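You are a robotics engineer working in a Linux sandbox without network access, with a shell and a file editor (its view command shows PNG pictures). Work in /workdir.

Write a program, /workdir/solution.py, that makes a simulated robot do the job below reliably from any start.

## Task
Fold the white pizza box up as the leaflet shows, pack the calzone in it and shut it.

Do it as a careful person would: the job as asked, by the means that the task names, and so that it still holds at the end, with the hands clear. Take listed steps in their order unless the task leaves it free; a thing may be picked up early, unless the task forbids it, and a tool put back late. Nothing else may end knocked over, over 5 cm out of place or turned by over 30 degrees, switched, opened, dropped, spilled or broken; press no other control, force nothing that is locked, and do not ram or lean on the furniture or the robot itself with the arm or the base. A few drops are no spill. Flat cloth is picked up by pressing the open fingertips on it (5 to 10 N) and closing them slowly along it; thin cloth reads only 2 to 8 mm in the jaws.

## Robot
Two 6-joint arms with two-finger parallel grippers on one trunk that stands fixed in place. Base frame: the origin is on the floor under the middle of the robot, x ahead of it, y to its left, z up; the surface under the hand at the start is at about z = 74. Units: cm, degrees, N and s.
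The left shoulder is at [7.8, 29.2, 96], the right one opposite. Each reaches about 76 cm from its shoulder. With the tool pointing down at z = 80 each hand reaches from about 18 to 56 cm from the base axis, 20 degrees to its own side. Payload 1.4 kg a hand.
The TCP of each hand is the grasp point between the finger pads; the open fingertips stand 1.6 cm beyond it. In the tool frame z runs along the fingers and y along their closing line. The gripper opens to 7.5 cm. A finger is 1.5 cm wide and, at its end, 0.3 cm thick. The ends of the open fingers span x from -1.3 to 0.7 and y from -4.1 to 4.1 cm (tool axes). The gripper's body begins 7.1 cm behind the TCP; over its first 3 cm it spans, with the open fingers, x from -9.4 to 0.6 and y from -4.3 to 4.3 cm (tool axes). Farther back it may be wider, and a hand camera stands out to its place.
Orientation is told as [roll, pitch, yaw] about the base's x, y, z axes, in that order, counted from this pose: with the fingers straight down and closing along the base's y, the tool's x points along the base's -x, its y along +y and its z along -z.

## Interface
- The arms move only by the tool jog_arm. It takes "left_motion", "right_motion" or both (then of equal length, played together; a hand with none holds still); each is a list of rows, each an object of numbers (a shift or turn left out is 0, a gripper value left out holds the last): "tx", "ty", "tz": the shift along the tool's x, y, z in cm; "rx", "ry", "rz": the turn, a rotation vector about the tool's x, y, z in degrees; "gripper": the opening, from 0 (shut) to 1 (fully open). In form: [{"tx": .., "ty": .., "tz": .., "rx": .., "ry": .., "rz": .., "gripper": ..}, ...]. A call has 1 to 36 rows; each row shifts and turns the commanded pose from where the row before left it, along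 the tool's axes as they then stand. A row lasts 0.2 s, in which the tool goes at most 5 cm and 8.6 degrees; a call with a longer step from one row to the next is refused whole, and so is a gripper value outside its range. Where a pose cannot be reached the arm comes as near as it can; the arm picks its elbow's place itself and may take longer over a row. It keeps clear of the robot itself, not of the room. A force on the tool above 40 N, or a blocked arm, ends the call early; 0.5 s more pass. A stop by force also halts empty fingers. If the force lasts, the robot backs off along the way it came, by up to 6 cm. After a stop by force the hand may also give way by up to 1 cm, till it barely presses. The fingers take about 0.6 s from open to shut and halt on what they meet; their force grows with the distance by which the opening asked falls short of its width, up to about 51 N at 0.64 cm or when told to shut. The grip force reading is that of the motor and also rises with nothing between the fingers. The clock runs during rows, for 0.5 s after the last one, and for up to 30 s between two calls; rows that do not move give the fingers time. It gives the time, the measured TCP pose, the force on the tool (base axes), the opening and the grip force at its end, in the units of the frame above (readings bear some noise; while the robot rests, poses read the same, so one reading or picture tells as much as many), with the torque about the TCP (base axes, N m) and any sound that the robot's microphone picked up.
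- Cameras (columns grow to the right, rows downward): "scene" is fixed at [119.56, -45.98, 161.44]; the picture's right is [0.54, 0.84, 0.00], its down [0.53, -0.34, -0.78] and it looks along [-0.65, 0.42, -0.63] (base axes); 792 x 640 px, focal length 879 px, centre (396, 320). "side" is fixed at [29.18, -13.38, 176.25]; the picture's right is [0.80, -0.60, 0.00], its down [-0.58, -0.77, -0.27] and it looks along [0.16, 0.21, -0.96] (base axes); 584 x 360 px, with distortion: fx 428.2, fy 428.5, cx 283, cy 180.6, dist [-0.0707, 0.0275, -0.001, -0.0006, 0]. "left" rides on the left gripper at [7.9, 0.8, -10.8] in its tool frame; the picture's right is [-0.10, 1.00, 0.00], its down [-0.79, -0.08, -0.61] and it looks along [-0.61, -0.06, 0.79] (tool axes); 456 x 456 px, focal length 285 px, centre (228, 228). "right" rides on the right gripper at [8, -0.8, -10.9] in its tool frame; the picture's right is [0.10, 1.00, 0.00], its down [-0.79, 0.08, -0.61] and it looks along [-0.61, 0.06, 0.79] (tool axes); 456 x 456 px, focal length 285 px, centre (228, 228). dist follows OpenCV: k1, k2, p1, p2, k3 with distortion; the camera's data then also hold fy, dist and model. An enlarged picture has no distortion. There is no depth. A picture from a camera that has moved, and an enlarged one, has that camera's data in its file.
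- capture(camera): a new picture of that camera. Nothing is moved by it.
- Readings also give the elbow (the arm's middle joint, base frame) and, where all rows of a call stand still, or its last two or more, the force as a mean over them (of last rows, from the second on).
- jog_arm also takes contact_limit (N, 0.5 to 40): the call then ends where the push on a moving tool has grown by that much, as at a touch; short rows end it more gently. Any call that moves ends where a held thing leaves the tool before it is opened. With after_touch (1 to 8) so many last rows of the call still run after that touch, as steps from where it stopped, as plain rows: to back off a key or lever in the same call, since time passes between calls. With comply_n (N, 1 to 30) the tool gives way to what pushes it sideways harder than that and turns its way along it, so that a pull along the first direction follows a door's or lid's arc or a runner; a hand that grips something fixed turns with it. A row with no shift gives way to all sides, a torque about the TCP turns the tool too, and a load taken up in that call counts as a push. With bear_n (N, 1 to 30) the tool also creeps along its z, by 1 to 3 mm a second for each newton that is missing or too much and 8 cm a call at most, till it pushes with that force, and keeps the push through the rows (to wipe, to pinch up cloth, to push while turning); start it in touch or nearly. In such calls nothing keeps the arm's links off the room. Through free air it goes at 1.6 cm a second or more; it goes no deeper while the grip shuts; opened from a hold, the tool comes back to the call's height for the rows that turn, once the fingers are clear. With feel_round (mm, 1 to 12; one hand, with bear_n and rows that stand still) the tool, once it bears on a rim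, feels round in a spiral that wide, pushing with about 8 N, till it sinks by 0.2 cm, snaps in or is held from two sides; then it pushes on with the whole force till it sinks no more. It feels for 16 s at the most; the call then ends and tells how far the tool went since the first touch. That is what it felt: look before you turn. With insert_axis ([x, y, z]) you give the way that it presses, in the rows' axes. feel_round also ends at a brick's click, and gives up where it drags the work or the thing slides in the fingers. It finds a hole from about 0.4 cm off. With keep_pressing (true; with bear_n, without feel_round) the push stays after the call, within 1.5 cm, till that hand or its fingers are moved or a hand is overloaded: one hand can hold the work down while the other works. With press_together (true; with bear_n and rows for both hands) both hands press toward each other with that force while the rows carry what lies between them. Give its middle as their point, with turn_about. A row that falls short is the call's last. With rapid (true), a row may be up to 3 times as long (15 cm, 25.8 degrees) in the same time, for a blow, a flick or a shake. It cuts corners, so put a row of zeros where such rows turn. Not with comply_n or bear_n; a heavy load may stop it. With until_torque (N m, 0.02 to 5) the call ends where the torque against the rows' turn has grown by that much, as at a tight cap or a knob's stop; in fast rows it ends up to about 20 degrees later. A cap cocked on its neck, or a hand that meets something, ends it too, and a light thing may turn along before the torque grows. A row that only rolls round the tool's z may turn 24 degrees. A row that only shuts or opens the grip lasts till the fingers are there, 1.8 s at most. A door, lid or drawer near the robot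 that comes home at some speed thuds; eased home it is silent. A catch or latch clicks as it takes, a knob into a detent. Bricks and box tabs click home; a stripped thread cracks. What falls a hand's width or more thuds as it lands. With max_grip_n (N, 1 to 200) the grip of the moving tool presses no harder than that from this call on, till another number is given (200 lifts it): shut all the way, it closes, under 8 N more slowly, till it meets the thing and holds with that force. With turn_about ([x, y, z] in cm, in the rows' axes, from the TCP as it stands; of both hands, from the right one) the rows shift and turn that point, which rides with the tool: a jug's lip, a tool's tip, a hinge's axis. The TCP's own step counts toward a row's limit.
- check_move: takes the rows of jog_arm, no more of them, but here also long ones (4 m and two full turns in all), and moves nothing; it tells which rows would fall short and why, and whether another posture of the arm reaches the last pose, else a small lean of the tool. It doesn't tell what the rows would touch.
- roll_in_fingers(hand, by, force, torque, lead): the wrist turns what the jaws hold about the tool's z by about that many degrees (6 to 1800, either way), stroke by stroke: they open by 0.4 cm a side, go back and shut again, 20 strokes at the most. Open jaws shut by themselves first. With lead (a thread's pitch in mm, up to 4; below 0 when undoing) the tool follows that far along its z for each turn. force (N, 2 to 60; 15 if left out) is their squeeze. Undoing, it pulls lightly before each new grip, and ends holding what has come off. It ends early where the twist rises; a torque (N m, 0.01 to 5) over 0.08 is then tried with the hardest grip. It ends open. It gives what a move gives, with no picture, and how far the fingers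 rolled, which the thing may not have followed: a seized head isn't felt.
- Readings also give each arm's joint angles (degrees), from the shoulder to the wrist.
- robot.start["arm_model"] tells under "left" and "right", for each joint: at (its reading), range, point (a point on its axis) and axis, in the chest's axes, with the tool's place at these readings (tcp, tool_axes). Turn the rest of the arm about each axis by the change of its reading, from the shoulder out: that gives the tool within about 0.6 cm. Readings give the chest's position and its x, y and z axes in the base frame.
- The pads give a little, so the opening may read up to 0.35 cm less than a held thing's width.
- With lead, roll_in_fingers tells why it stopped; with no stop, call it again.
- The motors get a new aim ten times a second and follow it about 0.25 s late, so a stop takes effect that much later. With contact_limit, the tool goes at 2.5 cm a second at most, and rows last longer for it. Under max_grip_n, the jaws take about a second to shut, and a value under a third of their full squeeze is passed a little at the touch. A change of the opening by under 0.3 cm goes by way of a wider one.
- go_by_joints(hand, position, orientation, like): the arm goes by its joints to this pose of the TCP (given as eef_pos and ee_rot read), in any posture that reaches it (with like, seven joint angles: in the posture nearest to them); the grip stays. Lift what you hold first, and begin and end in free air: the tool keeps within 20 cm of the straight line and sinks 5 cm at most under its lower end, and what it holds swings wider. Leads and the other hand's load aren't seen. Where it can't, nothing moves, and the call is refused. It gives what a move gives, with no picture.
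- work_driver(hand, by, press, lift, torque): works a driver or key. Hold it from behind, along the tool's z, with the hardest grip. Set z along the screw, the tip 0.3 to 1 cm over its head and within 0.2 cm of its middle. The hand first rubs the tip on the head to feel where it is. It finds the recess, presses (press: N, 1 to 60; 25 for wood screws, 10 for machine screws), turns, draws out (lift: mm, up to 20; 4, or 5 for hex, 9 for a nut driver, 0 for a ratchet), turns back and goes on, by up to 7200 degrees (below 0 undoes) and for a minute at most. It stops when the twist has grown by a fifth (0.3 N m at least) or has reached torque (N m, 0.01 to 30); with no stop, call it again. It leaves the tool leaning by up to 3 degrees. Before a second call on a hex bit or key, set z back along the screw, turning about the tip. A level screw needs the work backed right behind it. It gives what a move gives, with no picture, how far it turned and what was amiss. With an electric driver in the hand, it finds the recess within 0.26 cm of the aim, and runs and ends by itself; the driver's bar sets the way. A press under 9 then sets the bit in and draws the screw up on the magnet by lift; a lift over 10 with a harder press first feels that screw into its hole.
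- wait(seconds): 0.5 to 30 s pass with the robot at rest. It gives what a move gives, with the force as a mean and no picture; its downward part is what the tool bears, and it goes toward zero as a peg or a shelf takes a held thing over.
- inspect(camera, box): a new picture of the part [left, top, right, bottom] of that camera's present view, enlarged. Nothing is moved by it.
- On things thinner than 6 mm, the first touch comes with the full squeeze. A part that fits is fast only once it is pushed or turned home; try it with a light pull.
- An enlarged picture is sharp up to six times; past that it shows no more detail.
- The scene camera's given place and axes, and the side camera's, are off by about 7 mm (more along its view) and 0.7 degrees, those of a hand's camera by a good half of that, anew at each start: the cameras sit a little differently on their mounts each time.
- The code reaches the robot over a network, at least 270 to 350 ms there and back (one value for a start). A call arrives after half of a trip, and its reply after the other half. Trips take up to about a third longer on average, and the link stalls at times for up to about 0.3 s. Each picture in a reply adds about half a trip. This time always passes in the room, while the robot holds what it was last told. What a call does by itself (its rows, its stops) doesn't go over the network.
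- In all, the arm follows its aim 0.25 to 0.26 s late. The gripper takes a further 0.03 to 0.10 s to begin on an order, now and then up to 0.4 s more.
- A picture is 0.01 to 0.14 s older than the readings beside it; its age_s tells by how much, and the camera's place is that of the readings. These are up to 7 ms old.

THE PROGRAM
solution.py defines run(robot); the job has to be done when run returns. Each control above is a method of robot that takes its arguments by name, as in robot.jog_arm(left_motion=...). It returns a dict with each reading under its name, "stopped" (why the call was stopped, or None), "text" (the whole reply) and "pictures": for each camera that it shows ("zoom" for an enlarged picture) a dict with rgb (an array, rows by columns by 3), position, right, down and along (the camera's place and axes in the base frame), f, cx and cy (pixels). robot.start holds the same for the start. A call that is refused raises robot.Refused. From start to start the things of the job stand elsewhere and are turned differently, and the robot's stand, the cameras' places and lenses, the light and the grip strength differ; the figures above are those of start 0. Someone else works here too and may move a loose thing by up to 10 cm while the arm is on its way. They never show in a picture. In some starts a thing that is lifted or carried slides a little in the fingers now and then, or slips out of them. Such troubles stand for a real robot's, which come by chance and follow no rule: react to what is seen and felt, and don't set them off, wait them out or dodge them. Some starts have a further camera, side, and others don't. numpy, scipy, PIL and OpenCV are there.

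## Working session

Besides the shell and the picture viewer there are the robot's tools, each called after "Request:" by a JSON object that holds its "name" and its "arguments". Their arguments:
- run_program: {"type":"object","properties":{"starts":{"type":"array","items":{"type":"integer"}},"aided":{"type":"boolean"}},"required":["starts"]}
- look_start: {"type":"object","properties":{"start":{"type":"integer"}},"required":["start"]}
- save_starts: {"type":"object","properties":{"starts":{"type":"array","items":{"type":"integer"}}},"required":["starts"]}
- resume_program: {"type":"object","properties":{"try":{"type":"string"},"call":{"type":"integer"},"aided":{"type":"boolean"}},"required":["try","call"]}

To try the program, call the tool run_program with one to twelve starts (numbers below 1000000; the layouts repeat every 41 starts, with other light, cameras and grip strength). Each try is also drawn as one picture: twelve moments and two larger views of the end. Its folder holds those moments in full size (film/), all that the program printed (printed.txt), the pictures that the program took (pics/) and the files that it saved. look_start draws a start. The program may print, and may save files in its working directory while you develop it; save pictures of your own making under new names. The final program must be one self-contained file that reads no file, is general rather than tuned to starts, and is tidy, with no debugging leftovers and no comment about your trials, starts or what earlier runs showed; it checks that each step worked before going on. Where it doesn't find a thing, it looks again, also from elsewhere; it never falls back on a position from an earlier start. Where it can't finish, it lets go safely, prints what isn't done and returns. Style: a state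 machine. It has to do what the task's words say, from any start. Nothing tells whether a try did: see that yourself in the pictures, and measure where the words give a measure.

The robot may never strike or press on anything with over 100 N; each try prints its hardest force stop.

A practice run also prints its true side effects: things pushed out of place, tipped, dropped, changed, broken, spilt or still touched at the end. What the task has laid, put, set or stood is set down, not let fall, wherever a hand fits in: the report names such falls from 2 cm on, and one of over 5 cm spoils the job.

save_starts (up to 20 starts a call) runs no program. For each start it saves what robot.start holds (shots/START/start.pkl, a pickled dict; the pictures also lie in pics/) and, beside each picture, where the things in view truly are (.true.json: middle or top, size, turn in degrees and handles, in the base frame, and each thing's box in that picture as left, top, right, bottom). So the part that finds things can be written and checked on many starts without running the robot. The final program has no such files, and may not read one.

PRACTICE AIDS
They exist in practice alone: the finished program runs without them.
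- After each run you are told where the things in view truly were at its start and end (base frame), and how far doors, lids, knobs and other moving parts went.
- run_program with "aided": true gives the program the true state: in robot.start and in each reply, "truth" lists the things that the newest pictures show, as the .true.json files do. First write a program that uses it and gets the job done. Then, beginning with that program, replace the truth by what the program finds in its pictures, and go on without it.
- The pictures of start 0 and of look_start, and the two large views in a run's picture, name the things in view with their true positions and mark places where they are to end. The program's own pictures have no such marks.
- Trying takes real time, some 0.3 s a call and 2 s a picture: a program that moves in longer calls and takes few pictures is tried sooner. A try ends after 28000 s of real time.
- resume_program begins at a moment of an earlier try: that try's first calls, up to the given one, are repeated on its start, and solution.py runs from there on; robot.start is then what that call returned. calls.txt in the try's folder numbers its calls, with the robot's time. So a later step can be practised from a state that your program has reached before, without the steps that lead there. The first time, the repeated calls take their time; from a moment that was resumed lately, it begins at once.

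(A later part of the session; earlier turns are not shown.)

```bash
cd /workdir; cat src/a_base.py src/b_arm.py src/c_box.py
```

```text
"""Folds the pizza box as the leaflet shows, packs the calzone in it and shuts it."""
import itertools
from collections import namedtuple
from functools import cached_property

import cv2
import numpy as np
from scipy.optimize import least_squares
from scipy.spatial.transform import Rotation

TABLE = 74.0
X, Y, Z = np.eye(3)
HANDS = ('left', 'right')
OTHER = {'left': 'right', 'right': 'left'}


class Trouble(Exception):
    """A step could not be carried out as planned."""


# ---------------------------------------------------------------- geometry

def unit(v):
    v = np.asarray(v, float)
    return v / (np.linalg.norm(v, axis=-1, keepdims=True) + 1e-12)


def sin(degrees):
    return np.sin(np.radians(degrees))


def cos(degrees):
    return np.cos(np.radians(degrees))


def bearing(v):
    return np.degrees(np.arctan2(v[..., 1], v[..., 0]))


def level(degrees):
    """The level unit vector with this bearing."""
    return np.stack([cos(degrees), sin(degrees), np.zeros(np.shape(degrees))], -1)


def wrap(degrees, period=360):
    return (degrees + period / 2) % period - period / 2


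def turn(axis, degrees):
    """Rotation matrices about one axis, for one angle or an array of them."""
    x, y, z = unit(axis)
    cross = np.array([[0, -z, y], [z, 0, -x], [-y, x, 0]])
    degrees = np.asarray(degrees, float)[..., None, None]
    return np.eye(3) + sin(degrees) * cross + (1 - cos(degrees)) * (cross @ cross)


def from_vector(degrees):
    return Rotation.from_rotvec(np.radians(degrees)).as_matrix()


def to_vector(matrix):
    return np.degrees(Rotation.from_matrix(matrix).as_rotvec())


def apply(matrix, v):
    return (matrix @ np.asarray(v, float)[..., None])[..., 0]


def inverse(matrix):
    return np.swapaxes(matrix, -1, -2)


def tool(along, closing):
    """Tool axes with the fingers along one direction, closing as nearly as possible along another."""
    z = unit(along)
    x = unit(np.cross(closing, z))
    z = np.broadcast_to(z, x.shape)
    return np.stack([x, np.cross(z, x), z], -1)


# ---------------------------------------------------------------- the arms

JOINTS = [0, 1, 3, 4, 5, 6]
MIDDLE = np.array([0, 0, 0, 0, 90.0, 0])
DOWN = np.diag([-1.0, 1.0, -1.0])
TIP = 1.6
NO_FORCE = np.zeros(3)
JAWS = 7.5
STIFFNESS = np.array([75, 75, 75, 13, 12, 10.0])
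# Balls (x, y, z, radius) round the hand, in tool axes from the middle between the fingertips.
FINGER = np.array([(-0.2, 0, -0.6, 0.6), (-0.8, 0.2, -2.2, 1.2), (-1.7, 0.5, -4.4, 2.0), (-1.2, 0.8, -7.2, 1.8),
                   (-4.6, 0.8, -7.2, 1.8)])
PALM = np.array([(-1.6, 3.0, -10.3, 2.4), (-1.6, -3.0, -10.3, 2.4), (-7.2, 3.0, -10.3, 2.4), (-7.2, -3.0, -10.3, 2.4),
                 (-4.4, 0, -12.0, 3.6), (-4.4, 0, -17.5, 3.6), (1.5, 0, -14.5, 1.3), (4.8, 0, -14.0, 1.3),
                 (8.6, 0, -13.2, 2.2)])
LINK_RADII = np.array([4.5, 3.8, 4.6, 3.2, 3.2, 3.2, 3.2, 3.6, 4.4, 3.4, 3.4, 3.4, 3.4])
RADII = np.r_[FINGER[:, 3], FINGER[:, 3], PALM[:, 3], LINK_RADII]
FINGER_BALLS = 2 * len(FINGER)


class Arm:
    """Kinematics of one arm. A pose is the point between the fingertips and the tool's axes."""

    def __init__(self, start, hand):
        self.name, model = hand, start['arm_model'][hand]
        mirror = np.sign(model['axis'][0][2])
        self.signs = np.array([mirror, 1, 1, 1, mirror, mirror])
        at = self.angles(model['at'])
        points = np.array(model['point'])[JOINTS] + start['chest position']
        self.limits = np.sort([self.angles(end) for end in np.transpose(model['range'])], 0).T
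        self.foot = points[0] * [1, 1, 0]
        flat = (points - self.foot) @ turn(Z, at[0])
        upper, fore = flat[2] - flat[1], flat[3] - flat[2]
        self.shoulder = flat[1] * [1, 0, 1]
        self.upper, self.fore = np.linalg.norm(upper), np.linalg.norm(fore)
        self.bend = np.degrees(np.arctan2(fore[0], fore[2])) - at[1] - at[2]
        pitch = at[1:4].sum()
        down = np.array([sin(pitch), 0, cos(pitch)])
        self.neck = (flat[4] - flat[3]) @ down
        wrist = points[3] + self.neck * apply(turn(Z, at[0]), down)
        self.hand = np.array(model['tool_axes']) @ (np.add(model['tcp'], start['chest position']) - wrist) + TIP * Z
        self.offsets, self.sag = np.zeros(6), np.zeros(6)

    def angles(self, reading):
        """Joint readings, counted the same way round on both arms."""
        return MIDDLE + self.signs * (np.array(reading, float)[JOINTS] - MIDDLE)

    def chain(self, q):
        """Points on the six joint axes, the axes, and the pose."""
        q = np.asarray(q, float)
        out, side = level(q[..., 0]), level(q[..., 0] + 90)

        def ray(angle):
            return out * sin(angle)[..., None] + Z * cos(angle)[..., None]

        pitch = q[..., 1:4].sum(-1)
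        shoulder = self.foot + out * self.shoulder[0] + Z * self.shoulder[2]
        elbow = shoulder + self.upper * ray(q[..., 1])
        neck = elbow + self.fore * ray(q[..., 1] + q[..., 2] + self.bend)
        wrist = neck + self.neck * ray(pitch)
        axes = turn(Z, q[..., 0]) @ turn(Y, pitch - 180) @ turn(X, 90 - q[..., 4]) @ turn(Z, -q[..., 5]) @ DOWN
        points = np.stack([self.foot + 0 * out, shoulder, elbow, neck, wrist, wrist], -2)
        lines = np.stack([Z + 0 * out, side, side, side, ray(pitch + 90), axes[..., 2]], -2)
        return points, lines, wrist + apply(axes, self.hand), axes

    def pose(self, q):
        return self.chain(q)[2:]

    def solve(self, tip, axes):
        """Joint angles for poses, and how many degrees they keep from the nearest limit."""
        wrist = tip - apply(axes, self.hand) - self.foot
        q1 = bearing(wrist)
        local = turn(Z, -q1) @ axes @ DOWN
        pitch = 180 + np.degrees(np.arctan2(local[..., 0, 2], local[..., 2, 2]))
        q5 = 90 + np.degrees(np.arcsin(np.clip(local[..., 1, 2], -1, 1)))
        q6 = -np.degrees(np.arctan2(local[..., 1, 0], local[..., 1, 1]))
        out = np.hypot(wrist[..., 0], wrist[..., 1]) - self.shoulder[0] - self.neck * sin(pitch)
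        up = wrist[..., 2] - self.shoulder[2] - self.neck * cos(pitch)
        stretch = (out ** 2 + up ** 2 - self.upper ** 2 - self.fore ** 2) / (2 * self.upper * self.fore)
        elbow = np.degrees(np.arccos(np.clip(stretch, -1, 1)))
        q2 = np.degrees(np.arctan2(out, up) - np.arctan2(self.fore * sin(elbow), self.upper + self.fore * cos(elbow)))
        q3 = elbow - self.bend
        q = np.stack(np.broadcast_arrays(q1, q2, q3, pitch - q2 - q3, q5, q6), -1)
        room = np.minimum(q - self.limits[:, 0], self.limits[:, 1] - q).min(-1)
        return q, np.minimum(room, (elbow - 22) / 2 - 100 * np.maximum(stretch - 1, 0))

    def balls(self, q, gap=0.0):
        """Middles of the balls that enclose the arm; their radii are RADII."""
        points, lines, tip, axes = self.chain(q)
        half = np.asarray(gap, float)[..., None, None] / 2 * Y
        finger = FINGER[:, :3] + half
        local = np.concatenate([finger, finger * [1, -1, 1], PALM[:, :3] + 0 * half], -2)
        shoulder, elbow, neck, wrist = (points[..., k, :] for k in range(1, 5))
        fore = unit(neck - elbow)
        crook = neck - self.fore * cos(self.bend) * (
            fore * cos(self.bend) - np.cross(lines[..., 2, :], fore) * sin(self.bend))
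        links = [wrist - 6.0 * lines[..., 4, :], (neck + wrist) / 2 - 4.0 * lines[..., 4, :]]
        links += [neck + (crook - neck) * share for share in (0, 0.2, 0.4, 0.6, 0.8, 1.0)]
        links += [elbow + (shoulder - elbow) * share for share in (0, 0.2, 0.4, 0.6, 0.8)]
        return np.concatenate([tip[..., None, :] + local @ inverse(axes), np.stack(links, -2)], -2)

    def load(self, q):
        """Torque of the arm's own weight on each joint, N m."""
        points, lines, tip, axes = self.chain(q)
        middles = [(points[..., 1, :] + points[..., 2, :]) / 2, (points[..., 2, :] + points[..., 3, :]) / 2,
                   points[..., 4, :], points[..., 4, :], tip + apply(axes, [-4, 0, -12.6])]
        total = 0
        for link, (mass, middle) in enumerate(zip((1.3, 0.9, 0.4, 0.4, 0.75), middles), 1):
            torque = np.sum(lines * np.cross(middle[..., None, :] - points, -0.0981 * mass * Z), -1)
            total = total + torque * (np.arange(6) <= link)
        return total

    def error(self, q):
        """True joint angles less those that the motors read."""
        return self.offsets + self.sag * self.load(q)

    def levers(self, q):
        """How far the fingertips move for a turn of each joint, cm per radian."""
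        points, lines, tip, _ = self.chain(q)
        return np.cross(lines, tip[..., None, :] - points)

    def give(self, q):
        """How far a force moves the fingertips, cm per N."""
        levers = self.levers(q)
        return levers.T @ (levers / STIFFNESS[:, None]) / 100

    def told(self, q, force=NO_FORCE):
        """The joint angles to ask for, so that the arm truly stands at these and presses with this force."""
        bend = np.degrees(apply(self.levers(q), force) / 100 / STIFFNESS)
        return np.clip(q - self.error(q) + bend, *self.limits.T)

    def shells(self, q, gap, force=NO_FORCE):
        """The arm's balls where they truly are, and where the robot's own guard takes them to be."""
        return np.stack([self.balls(q, gap), self.balls(self.told(q, force), gap)], -3)


def arm_gap(these, those, radii=RADII):
    """The least distance between two arms' shells; leading dimensions broadcast."""
    these, those = (np.float32(shells - [30, 0, 95]) for shells in (these, those))
    squares = (these ** 2).sum(-1)[..., None] + (those ** 2).sum(-1)[..., None, :] - 2 * these @ inverse(those)
    return (np.sqrt(np.abs(squares)) - np.float32(radii[:, None] + radii)).min((-1, -2, -3))


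# ---------------------------------------------------------------- the box

CARD = 0.3
SIDES = {'left': -1, 'right': 1}
ENDS = {'front': -1, 'back': 1}
# A panel hangs on its parent at a point, reaches out from it in a direction and has an outline. All are
# given in the flat blank: from the middle of the base, u to the right and v toward the lid.
Panel = namedtuple('Panel', 'parent hinge out outline')
Block = namedtuple('Block', 'middle axes half')


def blank_panels():
    def whole(half):
        return half + [(-u, v) for u, v in reversed(half)]

    panels = {
        'base': Panel(None, (0, 0), (0, -1), whole([(8.65, -9.15), (8.65, 9.15)])),
        'front wall': Panel('base', (0, -9.15), (0, -1), whole([(8.82, -14.46), (8.82, -9.15)])),
        'wall top': Panel('front wall', (0, -14.46), (0, -1), whole([(8.42, -15.12), (8.42, -14.46)])),
        'inner wall': Panel('wall top', (0, -15.12), (0, -1), whole(
            [(3.0, -20.37), (3.25, -20.7), (6.3, -20.7), (6.55, -20.37), (8.13, -20.37), (8.42, -15.12)])),
        'back wall': Panel('base', (0, 9.15), (0, 1), whole([(8.7, 9.15), (8.7, 14.46)])),
        'lid': Panel('back wall', (0, 14.46), (0, 1), whole([(8.33, 14.46), (8.33, 31.79)])),
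        'lid flap': Panel('lid', (0, 31.79), (0, 1), whole([(7.7, 31.85), (6.56, 36.25)]))}
    wing = [(8.2, 15.0), (9.03, 15.15), (10.07, 15.83), (11.03, 16.94), (11.9, 18.4), (12.74, 19.95), (12.74, 29.4),
            (8.2, 31.2)]
    ear = [(9.05, 8.82), (13.83, 8.82), (13.83, 12.8), (12.85, 14.8), (9.05, 14.8)]
    for side, s in SIDES.items():
        panels[f'{side} side'] = Panel('base', (8.65 * s, 0), (s, 0),
                                       [(8.65 * s, -8.9), (13.98 * s, -8.9), (13.98 * s, 8.9), (8.65 * s, 8.9)][::s])
        panels[f'{side} lid wing'] = Panel('lid', (8.2 * s, 24.5), (s, 0), [(u * s, v) for u, v in wing][::s])
        for end, e in ENDS.items():
            panels[f'{side} {end} ear'] = Panel(f'{side} side', (8.65 * s, 8.82 * e), (0, e),
                                                [(u * s, v * e) for u, v in ear][::s * e])
    return {name: Panel(p.parent, np.r_[p.hinge, 0.0], np.r_[p.out, 0.0], np.array([(u, v, 0) for u, v in p.outline]))
            for name, p in panels.items()}


PANELS = blank_panels()


def width(name):
    """How far a panel reaches from its crease."""
    panel = PANELS[name]
    return ((panel.outline - panel.hinge) @ panel.out).max()


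def carried_by(name):
    """A panel and all that hang on it."""
    return [name] + [other for child, p in PANELS.items() if p.parent == name for other in carried_by(child)]


class Box:
    """Where the box lies, and by how many degrees each crease is folded."""

    def __init__(self, middle, yaw, angles=None):
        self.middle, self.yaw = np.array([middle[0], middle[1], TABLE]), float(yaw)
        self.angles = {**dict.fromkeys(PANELS, 0.0), **(angles or {})}
        self.axes = turn(Z, yaw)
        self.u, self.v = self.axes[:, 0], self.axes[:, 1]
        self.frames = {'base': (self.axes, self.middle + Z * CARD / 2)}

    def folded(self, angles):
        return Box(self.middle, self.yaw, {**self.angles, **angles})

    def toward(self, other, share):
        """The box on its way to the place of another."""
        return Box(self.middle + (other.middle - self.middle) * share, self.yaw + (other.yaw - self.yaw) * share,
                   self.angles)

    def rim(self):
        """Points all along the panels' edges."""
        outlines = [self.outline(name) for name in PANELS]
        return np.concatenate([np.linspace(a, b, int(np.linalg.norm(b - a) / 2.5) + 1, endpoint=False)
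                               for outline in outlines for a, b in zip(outline, np.roll(outline, 1, 0))])

    def at(self, u, v, height=0.0):
        return self.middle + apply(self.axes, np.stack(np.broadcast_arrays(u, v, height), -1))

    def frame(self, name):
        """The turn and the shift that take a panel's middle plane from the flat blank to the room."""
        if name not in self.frames:
            panel = PANELS[name]
            axes, shift = self.frame(panel.parent)
            fold = turn((panel.out[1], -panel.out[0], 0), self.angles[name])
            self.frames[name] = axes @ fold, shift + axes @ (panel.hinge - fold @ panel.hinge)
        return self.frames[name]

    def crease(self, name):
        """A point on a panel's crease, the way it points when flat, and the way it folds."""
        axes, shift = self.frame(PANELS[name].parent)
        return shift + axes @ PANELS[name].hinge, axes @ PANELS[name].out, axes[:, 2]

    def outline(self, name):
        axes, shift = self.frame(name)
        return shift + PANELS[name].outline @ axes.T

    def blocks(self, without=()):
        """The panels that stand off the table, as things to keep clear of."""
        blocks = []
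        for name, panel in PANELS.items():
            if name not in without and self.outline(name)[:, 2].max() > TABLE + 1.8:
                axes, shift = self.frame(name)
                low, high = panel.outline.min(0), panel.outline.max(0)
                blocks.append(Block(shift + axes @ (low + high) / 2, axes, (high - low + Z * CARD) / 2))
        return blocks
```

```bash
cd /workdir; cat src/d_hands.py src/e_plan.py
```

```text
# ---------------------------------------------------------------- moving the hands

# The point between the fingertips, the tool's axes, the opening and the force to press with.
Pose = namedtuple('Pose', 'tip axes gap force')
FULL_GRIP = 200
SLIPPED = 'left the tool'


def between(a, b, share):
    axes = a.axes @ from_vector(to_vector(a.axes.T @ b.axes) * share)
    return Pose(a.tip + (b.tip - a.tip) * share, axes, b.gap, a.force + (b.force - a.force) * share)


def tcp(tip, axes):
    return tip - TIP * axes[..., 2]


class Hands:
    """Takes the fingertips along paths in the room, allowing for the arms' errors and their give."""

    def __init__(self, robot, start):
        self.robot, self.reply = robot, robot.start
        self.arms = {hand: Arm(start, hand) for hand in HANDS}
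        self.aim, self.goal = {}, {}
        for hand in HANDS:
            self.settle(hand, self.opening(hand))

    def note(self, reply):
        if 'left_joint angles' in reply:
            self.reply = reply
        return reply

    def read(self, hand):
        return self.arms[hand].angles(self.reply[f'{hand}_joint angles'])

    def joints(self, hand):
        return self.read(hand) + self.arms[hand].error(self.read(hand))

    def pose(self, hand):
        return self.arms[hand].pose(self.joints(hand))

    def opening(self, hand):
        return self.reply[f'{hand}_grip_width']

    def shells(self, hand):
        return self.arms[hand].shells(self.joints(hand), self.opening(hand), self.goal[hand].force)

    def settle(self, hand, gap=None):
        """Take the place where a free hand has come to rest as the one that it is told to be at."""
        self.aim[hand] = self.arms[hand].pose(self.read(hand))
        self.goal[hand] = Pose(*self.pose(hand), self.goal[hand].gap if gap is None else gap, NO_FORCE)

    def wait(self, seconds):
        for part in np.diff(np.r_[np.arange(0, seconds, 30), seconds]):
            self.note(self.robot.wait(seconds=float(max(part, 0.5))))

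    def play(self, paths, pace=3.0, **options):
        """Take one hand or both through lists of poses, at up to pace cm a row. Tells why they stopped short."""
        last = {hand: self.goal[hand] for hand in paths}
        steps = {hand: [] for hand in paths}
        for poses in zip(*paths.values()):
            count = max(self.rows_for(last[hand], pose, pace) for hand, pose in zip(paths, poses))
            for hand, pose in zip(paths, poses):
                steps[hand] += [between(last[hand], pose, k / count) for k in range(1, count + 1)]
                last[hand] = pose
        rows = self.rows(steps)
        self.goal.update(last)
        for first in range(0, len(rows[next(iter(rows))]), 36):
            reply = self.note(self.robot.jog_arm(
                **{f'{hand}_motion': rows[hand][first:first + 36] for hand in rows}, **options))
            trouble = reply['stopped'] or ('out of reach' if 'out of reach' in reply['text'] else None)
            if trouble:
                for hand in paths:
                    self.settle(hand, self.opening(hand))
                return trouble
        return None

    def move(self, hand, path, pace=3.0, **options):
        trouble = self.play({hand: path}, pace, **options)
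        if trouble and SLIPPED in trouble:
            trouble = self.play({hand: path[-1:]}, pace, **options)
        if trouble and SLIPPED not in trouble:
            raise Trouble(f'the {hand} hand was stopped: {trouble}')

    def track(self, paths, most=8.0, pace=1.5, level=False, **options):
        """Follow paths against a load, pushing the harder (by up to most N) the more the fingertips lag.

        Gives each hand's lag at the end.
        """
        extra, lags = dict.fromkeys(paths, NO_FORCE), {}
        for poses in zip(*paths.values()):
            for _ in range(3):
                trouble = self.play({hand: [pose._replace(force=pose.force + extra[hand])]
                                     for hand, pose in zip(paths, poses)}, pace, **options)
                if trouble and SLIPPED not in trouble:
                    raise Trouble(f'a hand was stopped: {trouble}')
                for hand, pose in zip(paths, poses):
                    lags[hand] = (pose.tip - self.pose(hand)[0]) * [1, 1, not level]
                    push = extra[hand] + 0.7 * np.linalg.solve(self.arms[hand].give(self.joints(hand)), lags[hand])
                    push *= [1, 1, not level]
                    extra[hand] = push * min(1, most / (np.linalg.norm(push) + 1e-9))
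                self.trace(poses, lags, extra)
                if max(np.linalg.norm(lag) for lag in lags.values()) < 0.55:
                    break
        return lags

    def trace(self, poses, lags, extra):
        pass

    @staticmethod
    def rows_for(a, b, pace):
        shift = max(np.linalg.norm(b.tip - a.tip), np.linalg.norm(tcp(b.tip, b.axes) - tcp(a.tip, a.axes)))
        swing = np.linalg.norm(to_vector(a.axes.T @ b.axes))
        return int(max(shift / pace, swing / min(8, 3.5 * pace), np.linalg.norm(b.force - a.force) / 4)) + 1

    def command(self, hand, pose):
        arm = self.arms[hand]
        return Pose(*arm.pose(arm.told(arm.solve(pose.tip, pose.axes)[0], pose.force)), pose.gap, NO_FORCE)

    def rows(self, steps):
        rows = {hand: [] for hand in steps}
        aims = {hand: [self.command(hand, pose) for pose in poses] for hand, poses in steps.items()}
        for poses in zip(*aims.values()):
            begin = {hand: Pose(*self.aim[hand], 0, NO_FORCE) for hand in steps}
            count = max(self.rows_for(begin[hand], pose, 4.8) for hand, pose in zip(steps, poses))
            for hand, pose in zip(steps, poses):
                for k in range(1, count + 1):
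                    (tip, axes), new = self.aim[hand], between(begin[hand], pose, k / count)
                    step = np.r_[axes.T @ (tcp(new.tip, new.axes) - tcp(tip, axes)), to_vector(axes.T @ new.axes),
                                 np.clip(pose.gap / JAWS, 0, 1)]
                    rows[hand].append(dict(zip(('tx', 'ty', 'tz', 'rx', 'ry', 'rz', 'gripper'), step.round(4).tolist())))
                    self.aim[hand] = new.tip, new.axes
        return rows


# ---------------------------------------------------------------- planning

BEAM = Block(np.array([2.3, 0, 82.0]), np.eye(3), np.array([14.3, 43, 3.0]))
MAST = Block(np.array([-1.0, 0, 110.0]), np.eye(3), np.array([5, 5, 25.0]))
COLUMN = 8.5
ARM_ROOM = 1.5
ON_HAND = FINGER_BALLS + len(PALM)
# Ways to do one stroke: tips[way, moment], axes[way, moment], gaps[moment], forces[moment] and cost[way].
Ways = namedtuple('Ways', 'tips axes gaps forces cost')
BULKY = FINGER_BALLS + np.array([4, 5, 8, 9, 10, 11, 13])


class Plan:
    """One of the ways, as one arm would take it."""

    def __init__(self, cost, arm, ways, q, balls):
        self.cost, self.arm, self.hand, self.ways, self.q, self.balls = cost, arm, arm.name, ways, q, balls

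    @cached_property
    def path(self):
        return [Pose(*pose) for pose in zip(*self.arm.pose(self.q), self.ways.gaps, self.ways.forces)]

    @cached_property
    def shells(self):
        return self.arm.shells(self.q, self.ways.gaps, self.ways.forces)


def block_gap(points, blocks):
    """The distance of each point from the nearest block."""
    gap = np.full(points.shape[:-1], 99.0)
    for block in blocks:
        beyond = np.abs((points - block.middle) @ block.axes) - block.half
        gap = np.minimum(gap, np.linalg.norm(np.maximum(beyond, 0), axis=-1) + np.minimum(beyond.max(-1), 0))
    return gap


def clearance(balls, things, card, swept=()):
    """By how much an arm has more room than it needs: from the robot, the table, other things and the card.

    The fingers alone may come near the swept card.
    """
    room = block_gap(balls, card) - RADII
    room[..., :-2] = np.minimum(room, block_gap(balls, [BEAM, MAST]) - RADII - 1.0)[..., :-2]
    room = np.minimum(room, block_gap(balls, things) - RADII - 1.0)
    body = np.minimum(block_gap(balls, swept), balls[..., 2] - TABLE) - RADII - 0.4
    own = np.linalg.norm(balls[..., :ON_HAND, None, :] - balls[..., None, -7:, :], axis=-1) - RADII[:ON_HAND, None]
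    return np.minimum(np.minimum(room.min(-1), body[..., FINGER_BALLS:].min(-1)), own.min((-1, -2)) - 5.5)


def leaning(toward, degrees):
    """The fingers' direction when their tips lean from straight down toward a level direction."""
    degrees = np.asarray(degrees, float)[..., None]
    return -Z * cos(degrees) + toward * sin(degrees)


def attitudes(leans, bearings=12, rolls=12):
    """Tool axes that lean by these angles to all sides, rolled all the way round."""
    pointing = [leaning(level(b), lean) for lean in leans for b in np.arange(0, 360, 360 / bearings if lean else 360)]
    return tool(np.array(pointing)[:, None], level(np.arange(0, 360, 360 / rolls))).reshape(-1, 3, 3)


def lean_of(axes):
    return np.degrees(np.arccos(np.clip(-axes[..., 2, 2], -1, 1)))


def bulge(axes, direction):
    """How far the end of the shut fingers stands out from its middle in a direction."""
    x, y, _ = np.moveaxis(np.abs(apply(inverse(axes), direction)), -1, 0)
    return 0.75 * x + 0.3 * y


def overhang(axes, direction):
    """By how many degrees the flank of the shut fingers that faces this way draws back from their tip."""
    edges = unit([(0, 0.25, -1), (0, -0.25, -1), (-0.84, 0.25, -1), (-0.84, -0.25, -1)])
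    return -np.degrees(np.arcsin((apply(inverse(axes), direction) @ edges.T).max(-1)))


def feasible(arm, ways, things, card, swept=(), most=40):
    """The best ways that one arm can take, as plans."""
    q, room = arm.solve(ways.tips, np.broadcast_to(ways.axes, ways.tips.shape + (3,)))
    room = np.where(np.abs(np.diff(q, axis=1)).max((1, 2), initial=0) < 60, room.min(1), -1)
    cost = ways.cost + 0.02 * np.maximum(14 - room, 0) ** 2
    good = np.flatnonzero(room > 3)
    good = good[np.argsort(cost[good])][:max(400, most)]
    balls = arm.balls(q[good], ways.gaps)
    clear = clearance(balls, things, card, swept).min(1, initial=9)
    cost = cost[good] + 0.4 * np.maximum(1.5 - clear, 0) ** 2
    return [Plan(cost[k], arm, ways, q[good[k]], balls[k]) for k in np.argsort(cost) if clear[k] > 0][:most]


def crowding(gaps):
    """The cost of two arms coming this near."""
    return np.where(gaps > ARM_ROOM, 0.25 * np.maximum(4.5 - gaps, 0) ** 2, np.inf)


def best_pair(these, those, moments, extra=0.0):
    """The best two plans, one from each list, that keep the arms apart; the second's moments match the first's."""
    best = (np.inf, None, None)
    if not these or not those:
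        return best
    a, b = (np.array([plan.balls[:, None, BULKY] for plan in plans]) for plans in (these, those))
    costs = np.add.outer([plan.cost for plan in these], [plan.cost for plan in those]) + extra
    rough = np.min([arm_gap(a[:, None, k], b[:, moments[k]], RADII[BULKY])
                    for k in np.linspace(0, len(moments) - 1, 5).round().astype(int)], 0)
    least = costs + crowding(rough)
    for i, j in zip(*np.unravel_index(np.argsort(least, None)[:150], least.shape)):
        if least[i, j] + 0.3 >= best[0]:
            break
        cost = costs[i, j] + crowding(arm_gap(these[i].shells, those[j].shells[moments]).min())
        if cost < best[0]:
            best = (cost, these[i], those[j])
    return best


def route(arm, begin, end, gap, things, card, other):
    """Joint angles that lead from one posture to another with room to spare, or None."""
    def legs(a, b):
        return a[..., None, :] + (b - a)[..., None, :] * np.linspace(0, 1, 14)[:, None]

    def room(q):
        shells = arm.shells(q, gap)
        balls = shells[..., 0, :, :]
        return np.minimum(np.minimum(clearance(balls, things, card), arm_gap(shells, other) - ARM_ROOM),
                          balls[..., :FINGER_BALLS, 2].min(-1) - TABLE - 1)

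    def free(a, b):
        a, b = np.broadcast_arrays(a, b)
        q = legs(a, b)
        tips = arm.pose(q)[0]
        need = 3.0
        for place, spare in zip(places, spares):
            need = np.minimum(need, spare - 0.3 + 0.3 * np.linalg.norm(tips - place, axis=-1))
        return (room(q) >= need).all(-1)

    places, spares = arm.pose(np.array([begin, end]))[0], room(np.array([begin, end]))
    if free(begin, end):
        return [end]
    random = np.random.default_rng(0)
    for spread in (12, 25, 45):
        stops = begin + (end - begin) * random.uniform(-0.1, 1.1, (160, 1)) + random.normal(0, spread, (160, 6))
        stops = np.clip(stops - [0, spread / 2, 0, 0, 0, 0], *(arm.limits + [8, -8]).T)
        stops[:, 2] = np.maximum(stops[:, 2], 25)
        stops = stops[room(stops) > 3]
        stops = stops[np.argsort(np.linalg.norm(stops - begin, axis=1) + np.linalg.norm(stops - end, axis=1))][:70]
        out, home = free(begin, stops), free(stops, end)
        if (out & home).any():
            return [stops[out & home][0], end]
        for first in stops[out][:6]:
            onward = stops[home][:12][free(first, stops[home][:12])]
            if len(onward):
                return [first, onward[0], end]
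    return None


def leaflet_blocks(middle, yaw):
    """The leaflet's leaning sheet and the prop behind it."""
    axes, foot = turn(Z, yaw), np.r_[middle[:2], TABLE]
    return [Block(foot + axes @ [0, -2.5, 13.2], axes @ turn(X, -27), np.array([21, 0.4, 14.9])),
            Block(foot + axes @ [0, 4.8, 8], axes, np.array([21, 4.9, 8]))]


def board_blocks(middle, yaw):
    """The serving board, and the calzone however it lies on it."""
    axes, foot = turn(Z, yaw), np.r_[middle[:2], TABLE]
    return [Block(foot, axes, np.array([10, 6, 1.2])), Block(foot, axes, np.array([6, 5, 4.2]))]
```

```bash
cd /workdir; cat src/f_work.py src/g_folds.py
```

```text
# ---------------------------------------------------------------- working with one hand while the other holds

PIN_FORCE = 12.0
SLIDE_FORCE = 9.0
HOVER = 8.5
# The box before a stroke, the ways to do it, the ways to hold the card down meanwhile, the panels that the
# fingers may touch, the room that those sweep, and the points under which the table has to be.
Stroke = namedtuple('Stroke', 'box ways pins touched swept borne')


def pin_ways(spots, costs):
    """Shut fingers come down on one of some spots of the card and press on it."""
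    axes = attitudes((0, 20, 40), 8, 6)
    tips = spots[:, None] + Z * bulge(axes, -Z)[:, None]
    tips = tips[:, :, None] + Z * np.array([HOVER, 3, 0, 0])[:, None]
    cost = np.asarray(costs)[:, None] + (lean_of(axes) / 35) ** 2
    return Ways(tips.reshape(-1, 4, 3), np.tile(axes, (len(spots), 1, 1))[:, None], np.zeros(4),
                -Z * np.array([0, 0, 0, PIN_FORCE])[:, None], cost.ravel())


class Bench:
    """Both arms at work on the box, among the things that are to stay as they are."""

    def __init__(self, hands):
        self.hands, self.arms = hands, hands.arms
        self.box, self.things, self.edge, self.pin = None, [], None, None

    def parked(self, hand):
        side = 1 if hand == 'left' else -1
        return np.array([-12.0 * side, -12, 105, 70, 90, 0])

    def travel(self, hand, end, gap, grip=FULL_GRIP, polite=True):
        """Take a free hand to a posture; the other makes way if it has to and can."""
        hands, arm, other = self.hands, self.arms[hand], OTHER[hand]

        def find():
            return route(arm, hands.joints(hand), end, gap, self.things, self.box.blocks(), hands.shells(other))

        stops = find()
        if stops is None and polite and not (self.pin and self.pin.hand == other):
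            self.park(other)
            stops = find()
        if stops is None:
            raise Trouble(f'no clear way for the {hand} arm')
        path, last = [], hands.joints(hand)
        for stop in stops:
            count = int(np.abs(stop - last).max() / 3) + 2
            path += [Pose(*arm.pose(q), gap, NO_FORCE) for q in np.linspace(last, stop, count)[1:]]
            last = stop
        hands.settle(hand)
        hands.move(hand, thinned(path), 4.5, max_grip_n=grip)
        hands.settle(hand)

    def park(self, hand):
        if self.pin and self.pin.hand == hand:
            self.unpin()
        if np.abs(self.hands.joints(hand) - self.parked(hand)).max() > 10:
            self.travel(hand, self.parked(hand), self.hands.goal[hand].gap, polite=False)

    def approach(self, plan):
        self.travel(plan.hand, plan.q[0], plan.path[0].gap)

    def on_table(self, points):
        """How far points lie inside the table's near edge."""
        return points @ self.edge[0] - self.edge[1]

    def choose(self, stroke):
        """The cost of a stroke, the best plan for it, and that for the hand that holds the card down."""
        if self.on_table(stroke.borne).min() < 1:
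            return np.inf, None, None
        best, card = (np.inf, None, None), stroke.box.blocks(stroke.touched)
        for hand in HANDS:
            works = feasible(self.arms[hand], stroke.ways, self.things, card, stroke.swept, 30)
            if works and works[0].cost < best[0]:
                choice = (works[0].cost, works[0], None)
                if stroke.pins:
                    pins = feasible(self.arms[OTHER[hand]], stroke.pins, self.things, stroke.box.blocks(), most=600)
                    choice = best_pair(works, pins, [-1] * len(works[0].q))
                best = min(best, choice, key=lambda choice: choice[0])
        return best

    def begin(self, stroke):
        """Press the card down with one hand if the stroke needs it, and bring the other to the stroke's start."""
        _, work, pin = self.choose(stroke)
        if work is None:
            raise Trouble('the arms do not reach there')
        self.unpin()
        self.make_way(pin or work)
        if pin:
            self.approach(pin)
            self.hands.move(pin.hand, pin.path[1:2])
            self.hands.settle(pin.hand)
            self.pin = pin
            self.hands.move(pin.hand, pin.path[2:], 1.5)
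        self.approach(work)
        return work

    def places(self):
        """The places that the box can be slid to in a straight line, and the effort of each."""
        box = self.box
        steps = np.array(list(itertools.product(range(-21, 22, 3), range(-21, 22, 3), range(-48, 49, 8))), float)
        rim = (box.rim() - box.middle)
        stand = box.at(np.array([-6, 6, 6, -6]), np.array([-6, -6, 6, 6])) - box.middle

        def room(steps):
            spin, middle = inverse(turn(Z, steps[:, 2])), (box.middle + steps * [1, 1, 0])[:, None]
            points = middle + rim @ spin
            return np.stack([block_gap(points, self.things).min(1) - 2.0, block_gap(points, [BEAM]).min(1) - 1.5,
                             np.linalg.norm(points[..., :2], axis=-1).min(1) - COLUMN - 1.5,
                             self.on_table(middle + stand @ spin).min(1) - 1.0], -1)

        now = np.minimum(room(np.zeros((1, 3))), 0)
        for share in (1, 0.5, 0.25, 0.75):
            steps = steps[(room(steps * share) >= now * (1 - share) - 0.1).all(1)]
        effort = np.hypot(np.hypot(steps[:, 0], steps[:, 1]) / 10, steps[:, 2] / 25)
        return [(effort[k], Box(box.middle + steps[k] * [1, 1, 0], box.yaw + steps[k, 2], box.angles))
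                for k in np.argsort(effort) if effort[k] > 0]

    def arrange(self, strokes, good=5.5):
        """Slide the box, if need be, to where the arms can do the strokes that strokes(box) yields."""
        def rate(box, limit):
            worst = 0
            for stroke in strokes(box):
                worst = max(worst, self.choose(stroke)[0])
                if worst >= limit:
                    break
            return worst

        best = (rate(self.box, np.inf), None, None)
        if best[0] < good:
            return False
        for effort, box in self.places():
            if effort + 1.5 >= best[0]:
                break
            cost = rate(box, best[0] - effort - 0.5) + effort + 0.5
            plans = (self.carry_plans(box) or self.slide_plans(box)) if cost < best[0] else None
            if plans:
                best = (cost, box, plans)
        if not np.isfinite(best[0]):
            raise Trouble('there is no place for the box where the arms reach it')
        if best[1]:
            (self.slide if len(best[2]) > 1 else self.carry)(best[2])
            self.box = best[1]
        return best[1] is not None

    def carry_plans(self, goal):
        """A plan for one hand to take a standing wall and draw the box to another place by it."""
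        stops = [self.box.toward(goal, share) for share in (0, 0, 0, 0.25, 0.5, 0.75, 1, 1, 1)]
        heights = np.array([HOVER - 2.5, 0, 0, 0.4, 0.4, 0.4, 0, 0, HOVER - 2.5])[:, None]
        gaps = np.array([4, 4, 0, 0, 0, 0, 0, 3, 3.0])
        plans = []
        for name in ('left side', 'right side', 'front wall'):
            if abs(self.box.angles[name] - 90) > 22:
                continue
            frames = [box.frame(name) for box in stops]
            hinge, out = PANELS[name].hinge, PANELS[name].out
            along = np.cross(out, Z)
            choices = list(itertools.product((0, -3.5, 3.5), range(-40, 41, 10), (1, -1)))
            tips = [[shift + axes @ (hinge + out * 2.6 + along * place) for axes, shift in frames] + Z * heights
                    for place, _, _ in choices]
            axes = [np.array([axes for axes, _ in frames]) @ tool(along * sin(tilt) - out * cos(tilt), Z * flip)
                    for _, tilt, flip in choices]
            ways = Ways(np.array(tips), np.array(axes), gaps, np.zeros((len(stops), 3)),
                        np.array([(place / 5) ** 2 + (tilt / 35) ** 2 for place, tilt, _ in choices]))
            card = {k: stops[k].blocks([name, 'wall top', 'inner wall']) for k in (1, 7)}
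            plans += [plan for hand in HANDS for plan in feasible(self.arms[hand], ways, self.things, [])
                      if all((block_gap(plan.balls[k], card[k]) - RADII).min() > 0.3 for k in card)]
        return sorted(plans, key=lambda plan: plan.cost)[:1]

    def carry(self, plans):
        plan, = plans
        self.unpin()
        self.make_way(plan)
        self.approach(plan)
        self.hands.move(plan.hand, plan.path[1:2], 2)
        self.hands.move(plan.hand, plan.path[2:3] * 5 + plan.path[3:7], 1.5, max_grip_n=30)
        self.hands.move(plan.hand, plan.path[7:8] * 4 + plan.path[8:], 2)
        self.hands.settle(plan.hand)

    def make_way(self, plan):
        """Park the other arm if it is near the path of this plan."""
        if arm_gap(plan.shells, self.hands.shells(OTHER[plan.hand])).min() < 3:
            self.park(OTHER[plan.hand])

    def slide_plans(self, goal):
        """Plans for both hands to press on the card, well apart, and take it to another place."""
        stops = [self.box.toward(goal, share) for share in (0, 0, 0, 0, 0.25, 0.5, 0.75, 1, 1, 1)]
        heights = np.array([HOVER, 3, 0, 0, 0, 0, 0, 0, 0, HOVER])
        forces = -Z * SLIDE_FORCE * np.array([0, 0, 0, 1, 1, 1, 1, 1, 0, 0])[:, None]
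        axes = attitudes((0, 20, 40), 8, 6)
        spots = np.array(list(itertools.product((-4.5, 0, 4.5), (-5, 0, 5))) + [
            (u, v) for v, name in ((-12, 'front wall'), (12, 'back wall')) for u in (-4, 4)
            if abs(self.box.angles[name]) < 4])
        tracks = np.stack([box.at(*spots.T, CARD) for box in stops], 1)
        tracks = tracks[self.on_table(tracks).min(1) > 2]
        tips = (tracks + Z * heights[:, None])[:, None] + Z * bulge(axes, -Z)[:, None, None]
        ways = Ways(tips.reshape(-1, len(stops), 3), np.tile(axes, (len(tracks), 1, 1))[:, None], np.zeros(len(stops)),
                    forces, np.tile((lean_of(axes) / 35) ** 2, len(tracks)))
        card = {k: stops[k].blocks() for k in (2, 7)}
        plans = [[plan for plan in feasible(self.arms[hand], ways, self.things, [], most=150)
                  if all((block_gap(plan.balls[k], card[k]) - RADII).min() > 0 for k in card)] for hand in HANDS]
        if not all(plans):
            return None
        left, right = (np.array([plan.balls[2, 0] for plan in side]) for side in plans)
        apart = np.linalg.norm(left[:, None] - right, axis=-1)
        cost, *pair = best_pair(*plans, np.arange(len(stops)), np.where(apart > 9, np.maximum(4 - apart / 4, 0) ** 2, np.inf))
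        return pair if np.isfinite(cost) else None

    def slide(self, plans):
        self.unpin()
        self.make_way(plans[0])
        for plan in plans:
            self.approach(plan)
        paths = {plan.hand: with_drag(plan.path) for plan in plans}
        for first, last in ((1, 2), (2, 4), (4, 8), (8, 10)):
            part = {hand: path[first:last] for hand, path in paths.items()}
            if first == 4:
                self.hands.track(part, level=True)
            elif self.hands.play(part, 1.5 if first == 2 else 3):
                raise Trouble('sliding the box was stopped')
            if first in (1, 8):
                for hand in HANDS:
                    self.hands.settle(hand)

    def unpin(self):
        if self.pin:
            pin, self.pin = self.pin, None
            if arm_gap(pin.shells, self.hands.shells(OTHER[pin.hand])).min() < ARM_ROOM:
                self.pin = pin
                self.park(OTHER[pin.hand])
                self.pin = None
            self.hands.play({pin.hand: pin.path[-2::-1]})
            self.hands.settle(pin.hand)


def with_drag(path):
    """A path for sliding, with the force that the table's friction takes."""
    return [pose._replace(force=pose.force + unit(pose.tip - path[k - 1].tip) * 0.5 * SLIDE_FORCE * (4 <= k < 8))
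            for k, pose in enumerate(path)]


def thinned(path):
    """Every pose of a dense path that a row at full speed would end on."""
    kept = [path[0]]
    for pose, after in zip(path[1:], path[2:]):
        if Hands.rows_for(kept[-1], after, 4.5) > 1:
            kept.append(pose)
    return kept + path[-1:]


# ---------------------------------------------------------------- strokes on the card

def ray(out, fold, degrees):
    """The way that a panel points from its crease when it is folded so far."""
    degrees = np.asarray(degrees, float)[..., None]
    return out * cos(degrees) + fold * sin(degrees)


def pinch_ways(box, name, places=(0, -3, 3)):
    """One fingertip presses on the card while the other pinches a flat panel's edge up, which breaks its crease."""
    hinge, out, _ = box.crease(name)
    along = np.cross(out, Z)
    rolls = np.array([-3, -3, -3, -3, 0, 15, 30, 45, 45, 45, 0])
    rises = np.array([HOVER, 2, 0, 0, 0, 0, 0, 0, 0.5, 2.5, HOVER])
    forces = -Z * np.array([0, 0, 0, 18, 18, 18, 18, 18, 0, 0, 0])[:, None]
    tips, axes, cost = [], [], []
    for place, tilt, flip in itertools.product(places, range(-40, 41, 10), (1, -1)):
        upright = tool(leaning(along, tilt), out * flip)
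        middle = hinge + along * place + out * (width(name) + 0.6 - JAWS / 2) + Z * 0.75 * abs(sin(tilt))
        inner = middle - out * JAWS / 2 + Z * CARD / 2
        rolled = turn(along, np.maximum(rolls, 0) * (rises < HOVER))
        tips.append(inner + apply(rolled, middle - inner) + Z * rises[:, None] + out * np.r_[[0] * 9, 1, 2][:, None])
        axes.append(turn(along, rolls) @ upright)
        cost.append((tilt / 25) ** 2 + (place / 5) ** 2)
    return Ways(np.array(tips), np.array(axes), np.full(len(rolls), JAWS), forces, np.array(cost))


def sweep_ways(box, name, top, push, places=(0, -3, 3)):
    """Shut fingers take the raised edge of a panel up on their flank, and then over its crease with their tip."""
    hinge, out, _ = box.crease(name)
    edge, begin = width(name), box.angles[name]
    axes = attitudes((15, 25, 35, 45, 55))
    wedge = overhang(axes, -out)
    axes, wedge = axes[wedge > 0], wedge[wedge > 0]
    angles = np.r_[[begin] * 4, np.arange(begin, top - 8, 13), top]
    rays, normals = ray(out, Z, angles), ray(out, Z, angles + 90)
    flank = np.maximum(angles, 90 - wedge[:, None])
    facing = ray(out, Z, flank + 90)
    lap = np.clip(edge * sin(begin) - 0.45 - bulge(axes, -Z), 0.3, 1.2)[:, None] + 0 * angles
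    tips = hinge + rays * edge - ray(out, Z, flank) * lap[..., None] - normals * CARD / 2
    tips = tips - facing * bulge(axes[:, None], facing)[..., None]
    tips[:, :4] += out * np.array([1.8, 1.8, 1.3, 0.3])[:, None] + Z * np.array([HOVER - 1, 2, 0, 0])[:, None]
    forces = normals * np.interp(angles, (begin, begin + 20), (1, push))[:, None]
    forces = (forces - rays * np.interp(angles, (35, 80), (2.0, 0))[:, None]) * (np.arange(len(angles)) > 3)[:, None]
    tips = tips + (np.cross(out, Z) * np.array(places)[:, None])[:, None, None]
    cost = ((wedge - 10) / 15) ** 2 + (lean_of(axes) / 45) ** 2 + (np.array(places)[:, None] / 5) ** 2
    return Ways(tips.reshape(-1, len(forces), 3), np.tile(axes, (len(places), 1, 1))[:, None], np.zeros(len(forces)),
                forces, cost.ravel())


def ear_ways(box, name, top=158, push=2.0):
    """A fingertip takes an ear round low down, where its push does not tip the side wall over."""
    hinge, out, fold = box.crease(name)
    up = np.cross(out, fold) * np.sign(np.cross(out, fold)[2])
    angles = np.r_[[min(box.angles[name], 60)] * 3, np.linspace(min(box.angles[name], 60), top, 11), top, top]
    backs = np.r_[2.2, 2.2, 1.6, [0] * 11, 1.5, 2.5]
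    normals, rays = ray(out, fold, angles + 90), ray(out, fold, angles)
    contact = hinge + rays * 4.4 + up * 1.5
    contact[:, 2] = TABLE + np.maximum(contact[:, 2] - TABLE - 0.3, 1.2) + np.r_[HOVER, 2.5, [0] * 12, 0.5, HOVER - 1]
    base = attitudes((0, 15, 30, 45), 8, 12)[:, None]
    wanted = np.interp(angles, (60, 100, 130), (-18, -12, 0))
    tilt = np.zeros((len(base), len(angles)))
    spindles = np.cross(-up, normals)
    for _ in range(4):
        axes = Rotation.from_rotvec(np.radians(tilt)[..., None].reshape(-1, 1) * np.tile(spindles, (len(base), 1)))
        axes = axes.as_matrix().reshape(tilt.shape + (3, 3)) @ base
        tilt = np.maximum(tilt + wanted - overhang(axes, normals), 0)
    behind = CARD / 2 + backs + bulge(axes, normals) + 3.8 * np.tan(np.radians(np.maximum(-overhang(axes, normals), 0)))
    tips = contact - normals * behind[..., None] + Z * bulge(axes, -Z)[..., None]
    forces = normals * push * (backs == 0)[:, None]
    cost = (lean_of(axes).max(1) / 40) ** 2 + (tilt.max(1) / 40) ** 2
    cost += (np.minimum(overhang(axes, normals), 0) ** 2).mean(1) / 12 ** 2
    return Ways(tips, axes, np.zeros(len(angles)), forces, cost)


def inner_edge(box, wall, bend):
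    """The middle of the inner wall's edge, with the front wall raised and the inner wall bent from it so far."""
    top = np.interp(bend, (0, 90, 180), (0, 18, 90))
    axes, shift = box.folded({'front wall': wall, 'wall top': top, 'inner wall': bend - top}).frame('inner wall')
    return shift + axes @ [0, -20.37, -CARD / 2]


def bend_of(box):
    return box.angles['wall top'] + box.angles['inner wall']


def raise_ways(box, places=(0, -3, 3)):
    """Shut fingers wedge in deep under the inner wall and lift the front wall by it."""
    wall, bend = box.angles['front wall'], bend_of(box)
    walls = np.r_[[wall] * 5, [angle for angle in (6, 13, 22, 35, 50, 65, 80, 92) if angle > wall + 3]]
    bends = np.r_[[bend] * 4, np.maximum(np.interp(walls[4:], (0, 22), (44, 60)), bend + 4)]
    axes = attitudes((15, 25, 35, 45, 55))
    wedge = overhang(axes, box.v)
    axes, wedge = axes[wedge > 8], wedge[wedge > 8]
    flank = np.maximum(walls + bends, 90 - wedge[:, None])
    facing = ray(-box.v, Z, flank + 90)
    edges = np.array([inner_edge(box, *stage) for stage in zip(walls, bends)])
    lap = np.minimum((edges[:, 2] - TABLE - 0.5 - bulge(axes, -Z)[:, None]) / sin(flank), 3.7)
    tips = edges - ray(-box.v, Z, flank) * lap[..., None] - facing * bulge(axes[:, None], facing)[..., None]
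    tips[:, :4] += -box.v * np.array([1.8, 1.8, 1.3, 0.3])[:, None] + Z * np.array([HOVER, 2, 0, 0])[:, None]
    forces = ray(-box.v, Z, walls + 110) * np.interp(walls, (0, 13), (2, 4.5))[:, None] * (np.arange(len(walls)) > 4)[:, None]
    tips = tips + (box.u * np.array(places)[:, None])[:, None, None]
    cost = ((wedge - 22) / 15) ** 2 + (lean_of(axes) / 45) ** 2 + (np.array(places)[:, None] / 5) ** 2
    return Ways(tips.reshape(-1, len(forces), 3), np.tile(axes, (len(places), 1, 1))[:, None], np.zeros(len(forces)),
                forces, cost.ravel())


def roll_ways(box):
    """One finger rolls the inner wall over the ears and down, while the other comes to back the front wall."""
    begin = box.angles['front wall'], bend_of(box)
    stages = [begin] * 4 + [(wall, max(begin[1], bend)) for wall, bend in ((65, 50), (78, 60)) if wall > begin[0] + 5]
    stages += [(90, bend) for bend in (70, 85, 100, 115, 130, 145, 160, 172, 180) if bend > begin[1]]
    walls, bends = np.array(stages).T
    leans = np.interp(bends, (115, 170), (20, 0))
    flank = np.maximum(walls + bends, 104 - leans)
    leads = np.array([inner_edge(box, *stage) for stage in stages]) - ray(-box.v, Z, flank) * 2.1
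    leads -= ray(-box.v, Z, flank + 90) * 0.3 * (bends < 100)[:, None]
    leads[:3] -= ray(-box.v, Z, flank[0] + 90) * 1.8
    leads[:2] += Z * np.array([5, 2])[:, None]
    gaps = ((leads - box.middle) @ box.v + 9.5) / cos(leans) * np.interp(bends, (60, 85), (0, 1)) * (walls == 90)
    closing = ray(box.v, Z, leans)
    tips = leads - closing * gaps[:, None] / 2
    forces = ray(-box.v, Z, walls + bends + 90) * np.where(walls < 90, 3.0, 6.0)[:, None] * (np.arange(len(walls)) > 3)[:, None]
    forces *= np.where(bends[:, None] > 80, Z, 1)
    upright = tool(leaning(box.v, leans), closing)
    choices = list(itertools.product(range(-40, 41, 10), (0, 180)))
    axes = np.array([upright @ turn(Y, tilt) @ turn(Z, flip) for tilt, flip in choices])
    tilts = np.array(choices)[:, 0]
    return Ways(tips + 0.75 * np.abs(sin(tilts))[:, None, None] * Z, axes, gaps, forces, (tilts / 25) ** 2)


def spots_on(box, us, vs, best, more=()):
    us, vs = np.array(list(itertools.product(us, vs)) + list(more)).T
    return pin_ways(box.at(us, vs, CARD), (np.hypot(us - best[0], vs - best[1]) / 8) ** 2)


def pinch(box, name):
    hinge, out, _ = box.crease(name)
    return Stroke(box, pinch_ways(box, name), None, carried_by(name), (), hinge + out * np.array([[-2], [width(name) + 1]]))


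def side_sweep(box, side):
    name, s = f'{side} side', SIDES[side]
    return Stroke(box, sweep_ways(box, name, 152, 5), spots_on(box, [s, -s, -3 * s], [-5, 0, 5], (-2 * s, 0)),
                  carried_by(name), (), box.at(np.array([-5, 5]), 0))


def ear_sweep(box, side, end):
    s, e = SIDES[side], ENDS[end]
    pins = spots_on(box, [-4.5, 0, 4.5], [-5 * e, 0, 4 * e], (0, 0), [(-4 * s, 12 * e), (-4, -12 * e), (4, -12 * e)])
    return Stroke(box, ear_ways(box, f'{side} {end} ear'), pins, carried_by(f'{side} side'), (), box.at(np.array([-5, 5]), 0))


def front_stroke(box, ways):
    touched = carried_by('front wall') + ['left front ear', 'right front ear']
    swept = box.folded({'front wall': 90}).blocks(set(PANELS) - {'front wall'})
    return Stroke(box, ways(box), spots_on(box, [-4, 0, 4], [1, 3, 5], (0, 2)), touched, swept,
                  box.at(np.array([-5, 5]), 0))
```

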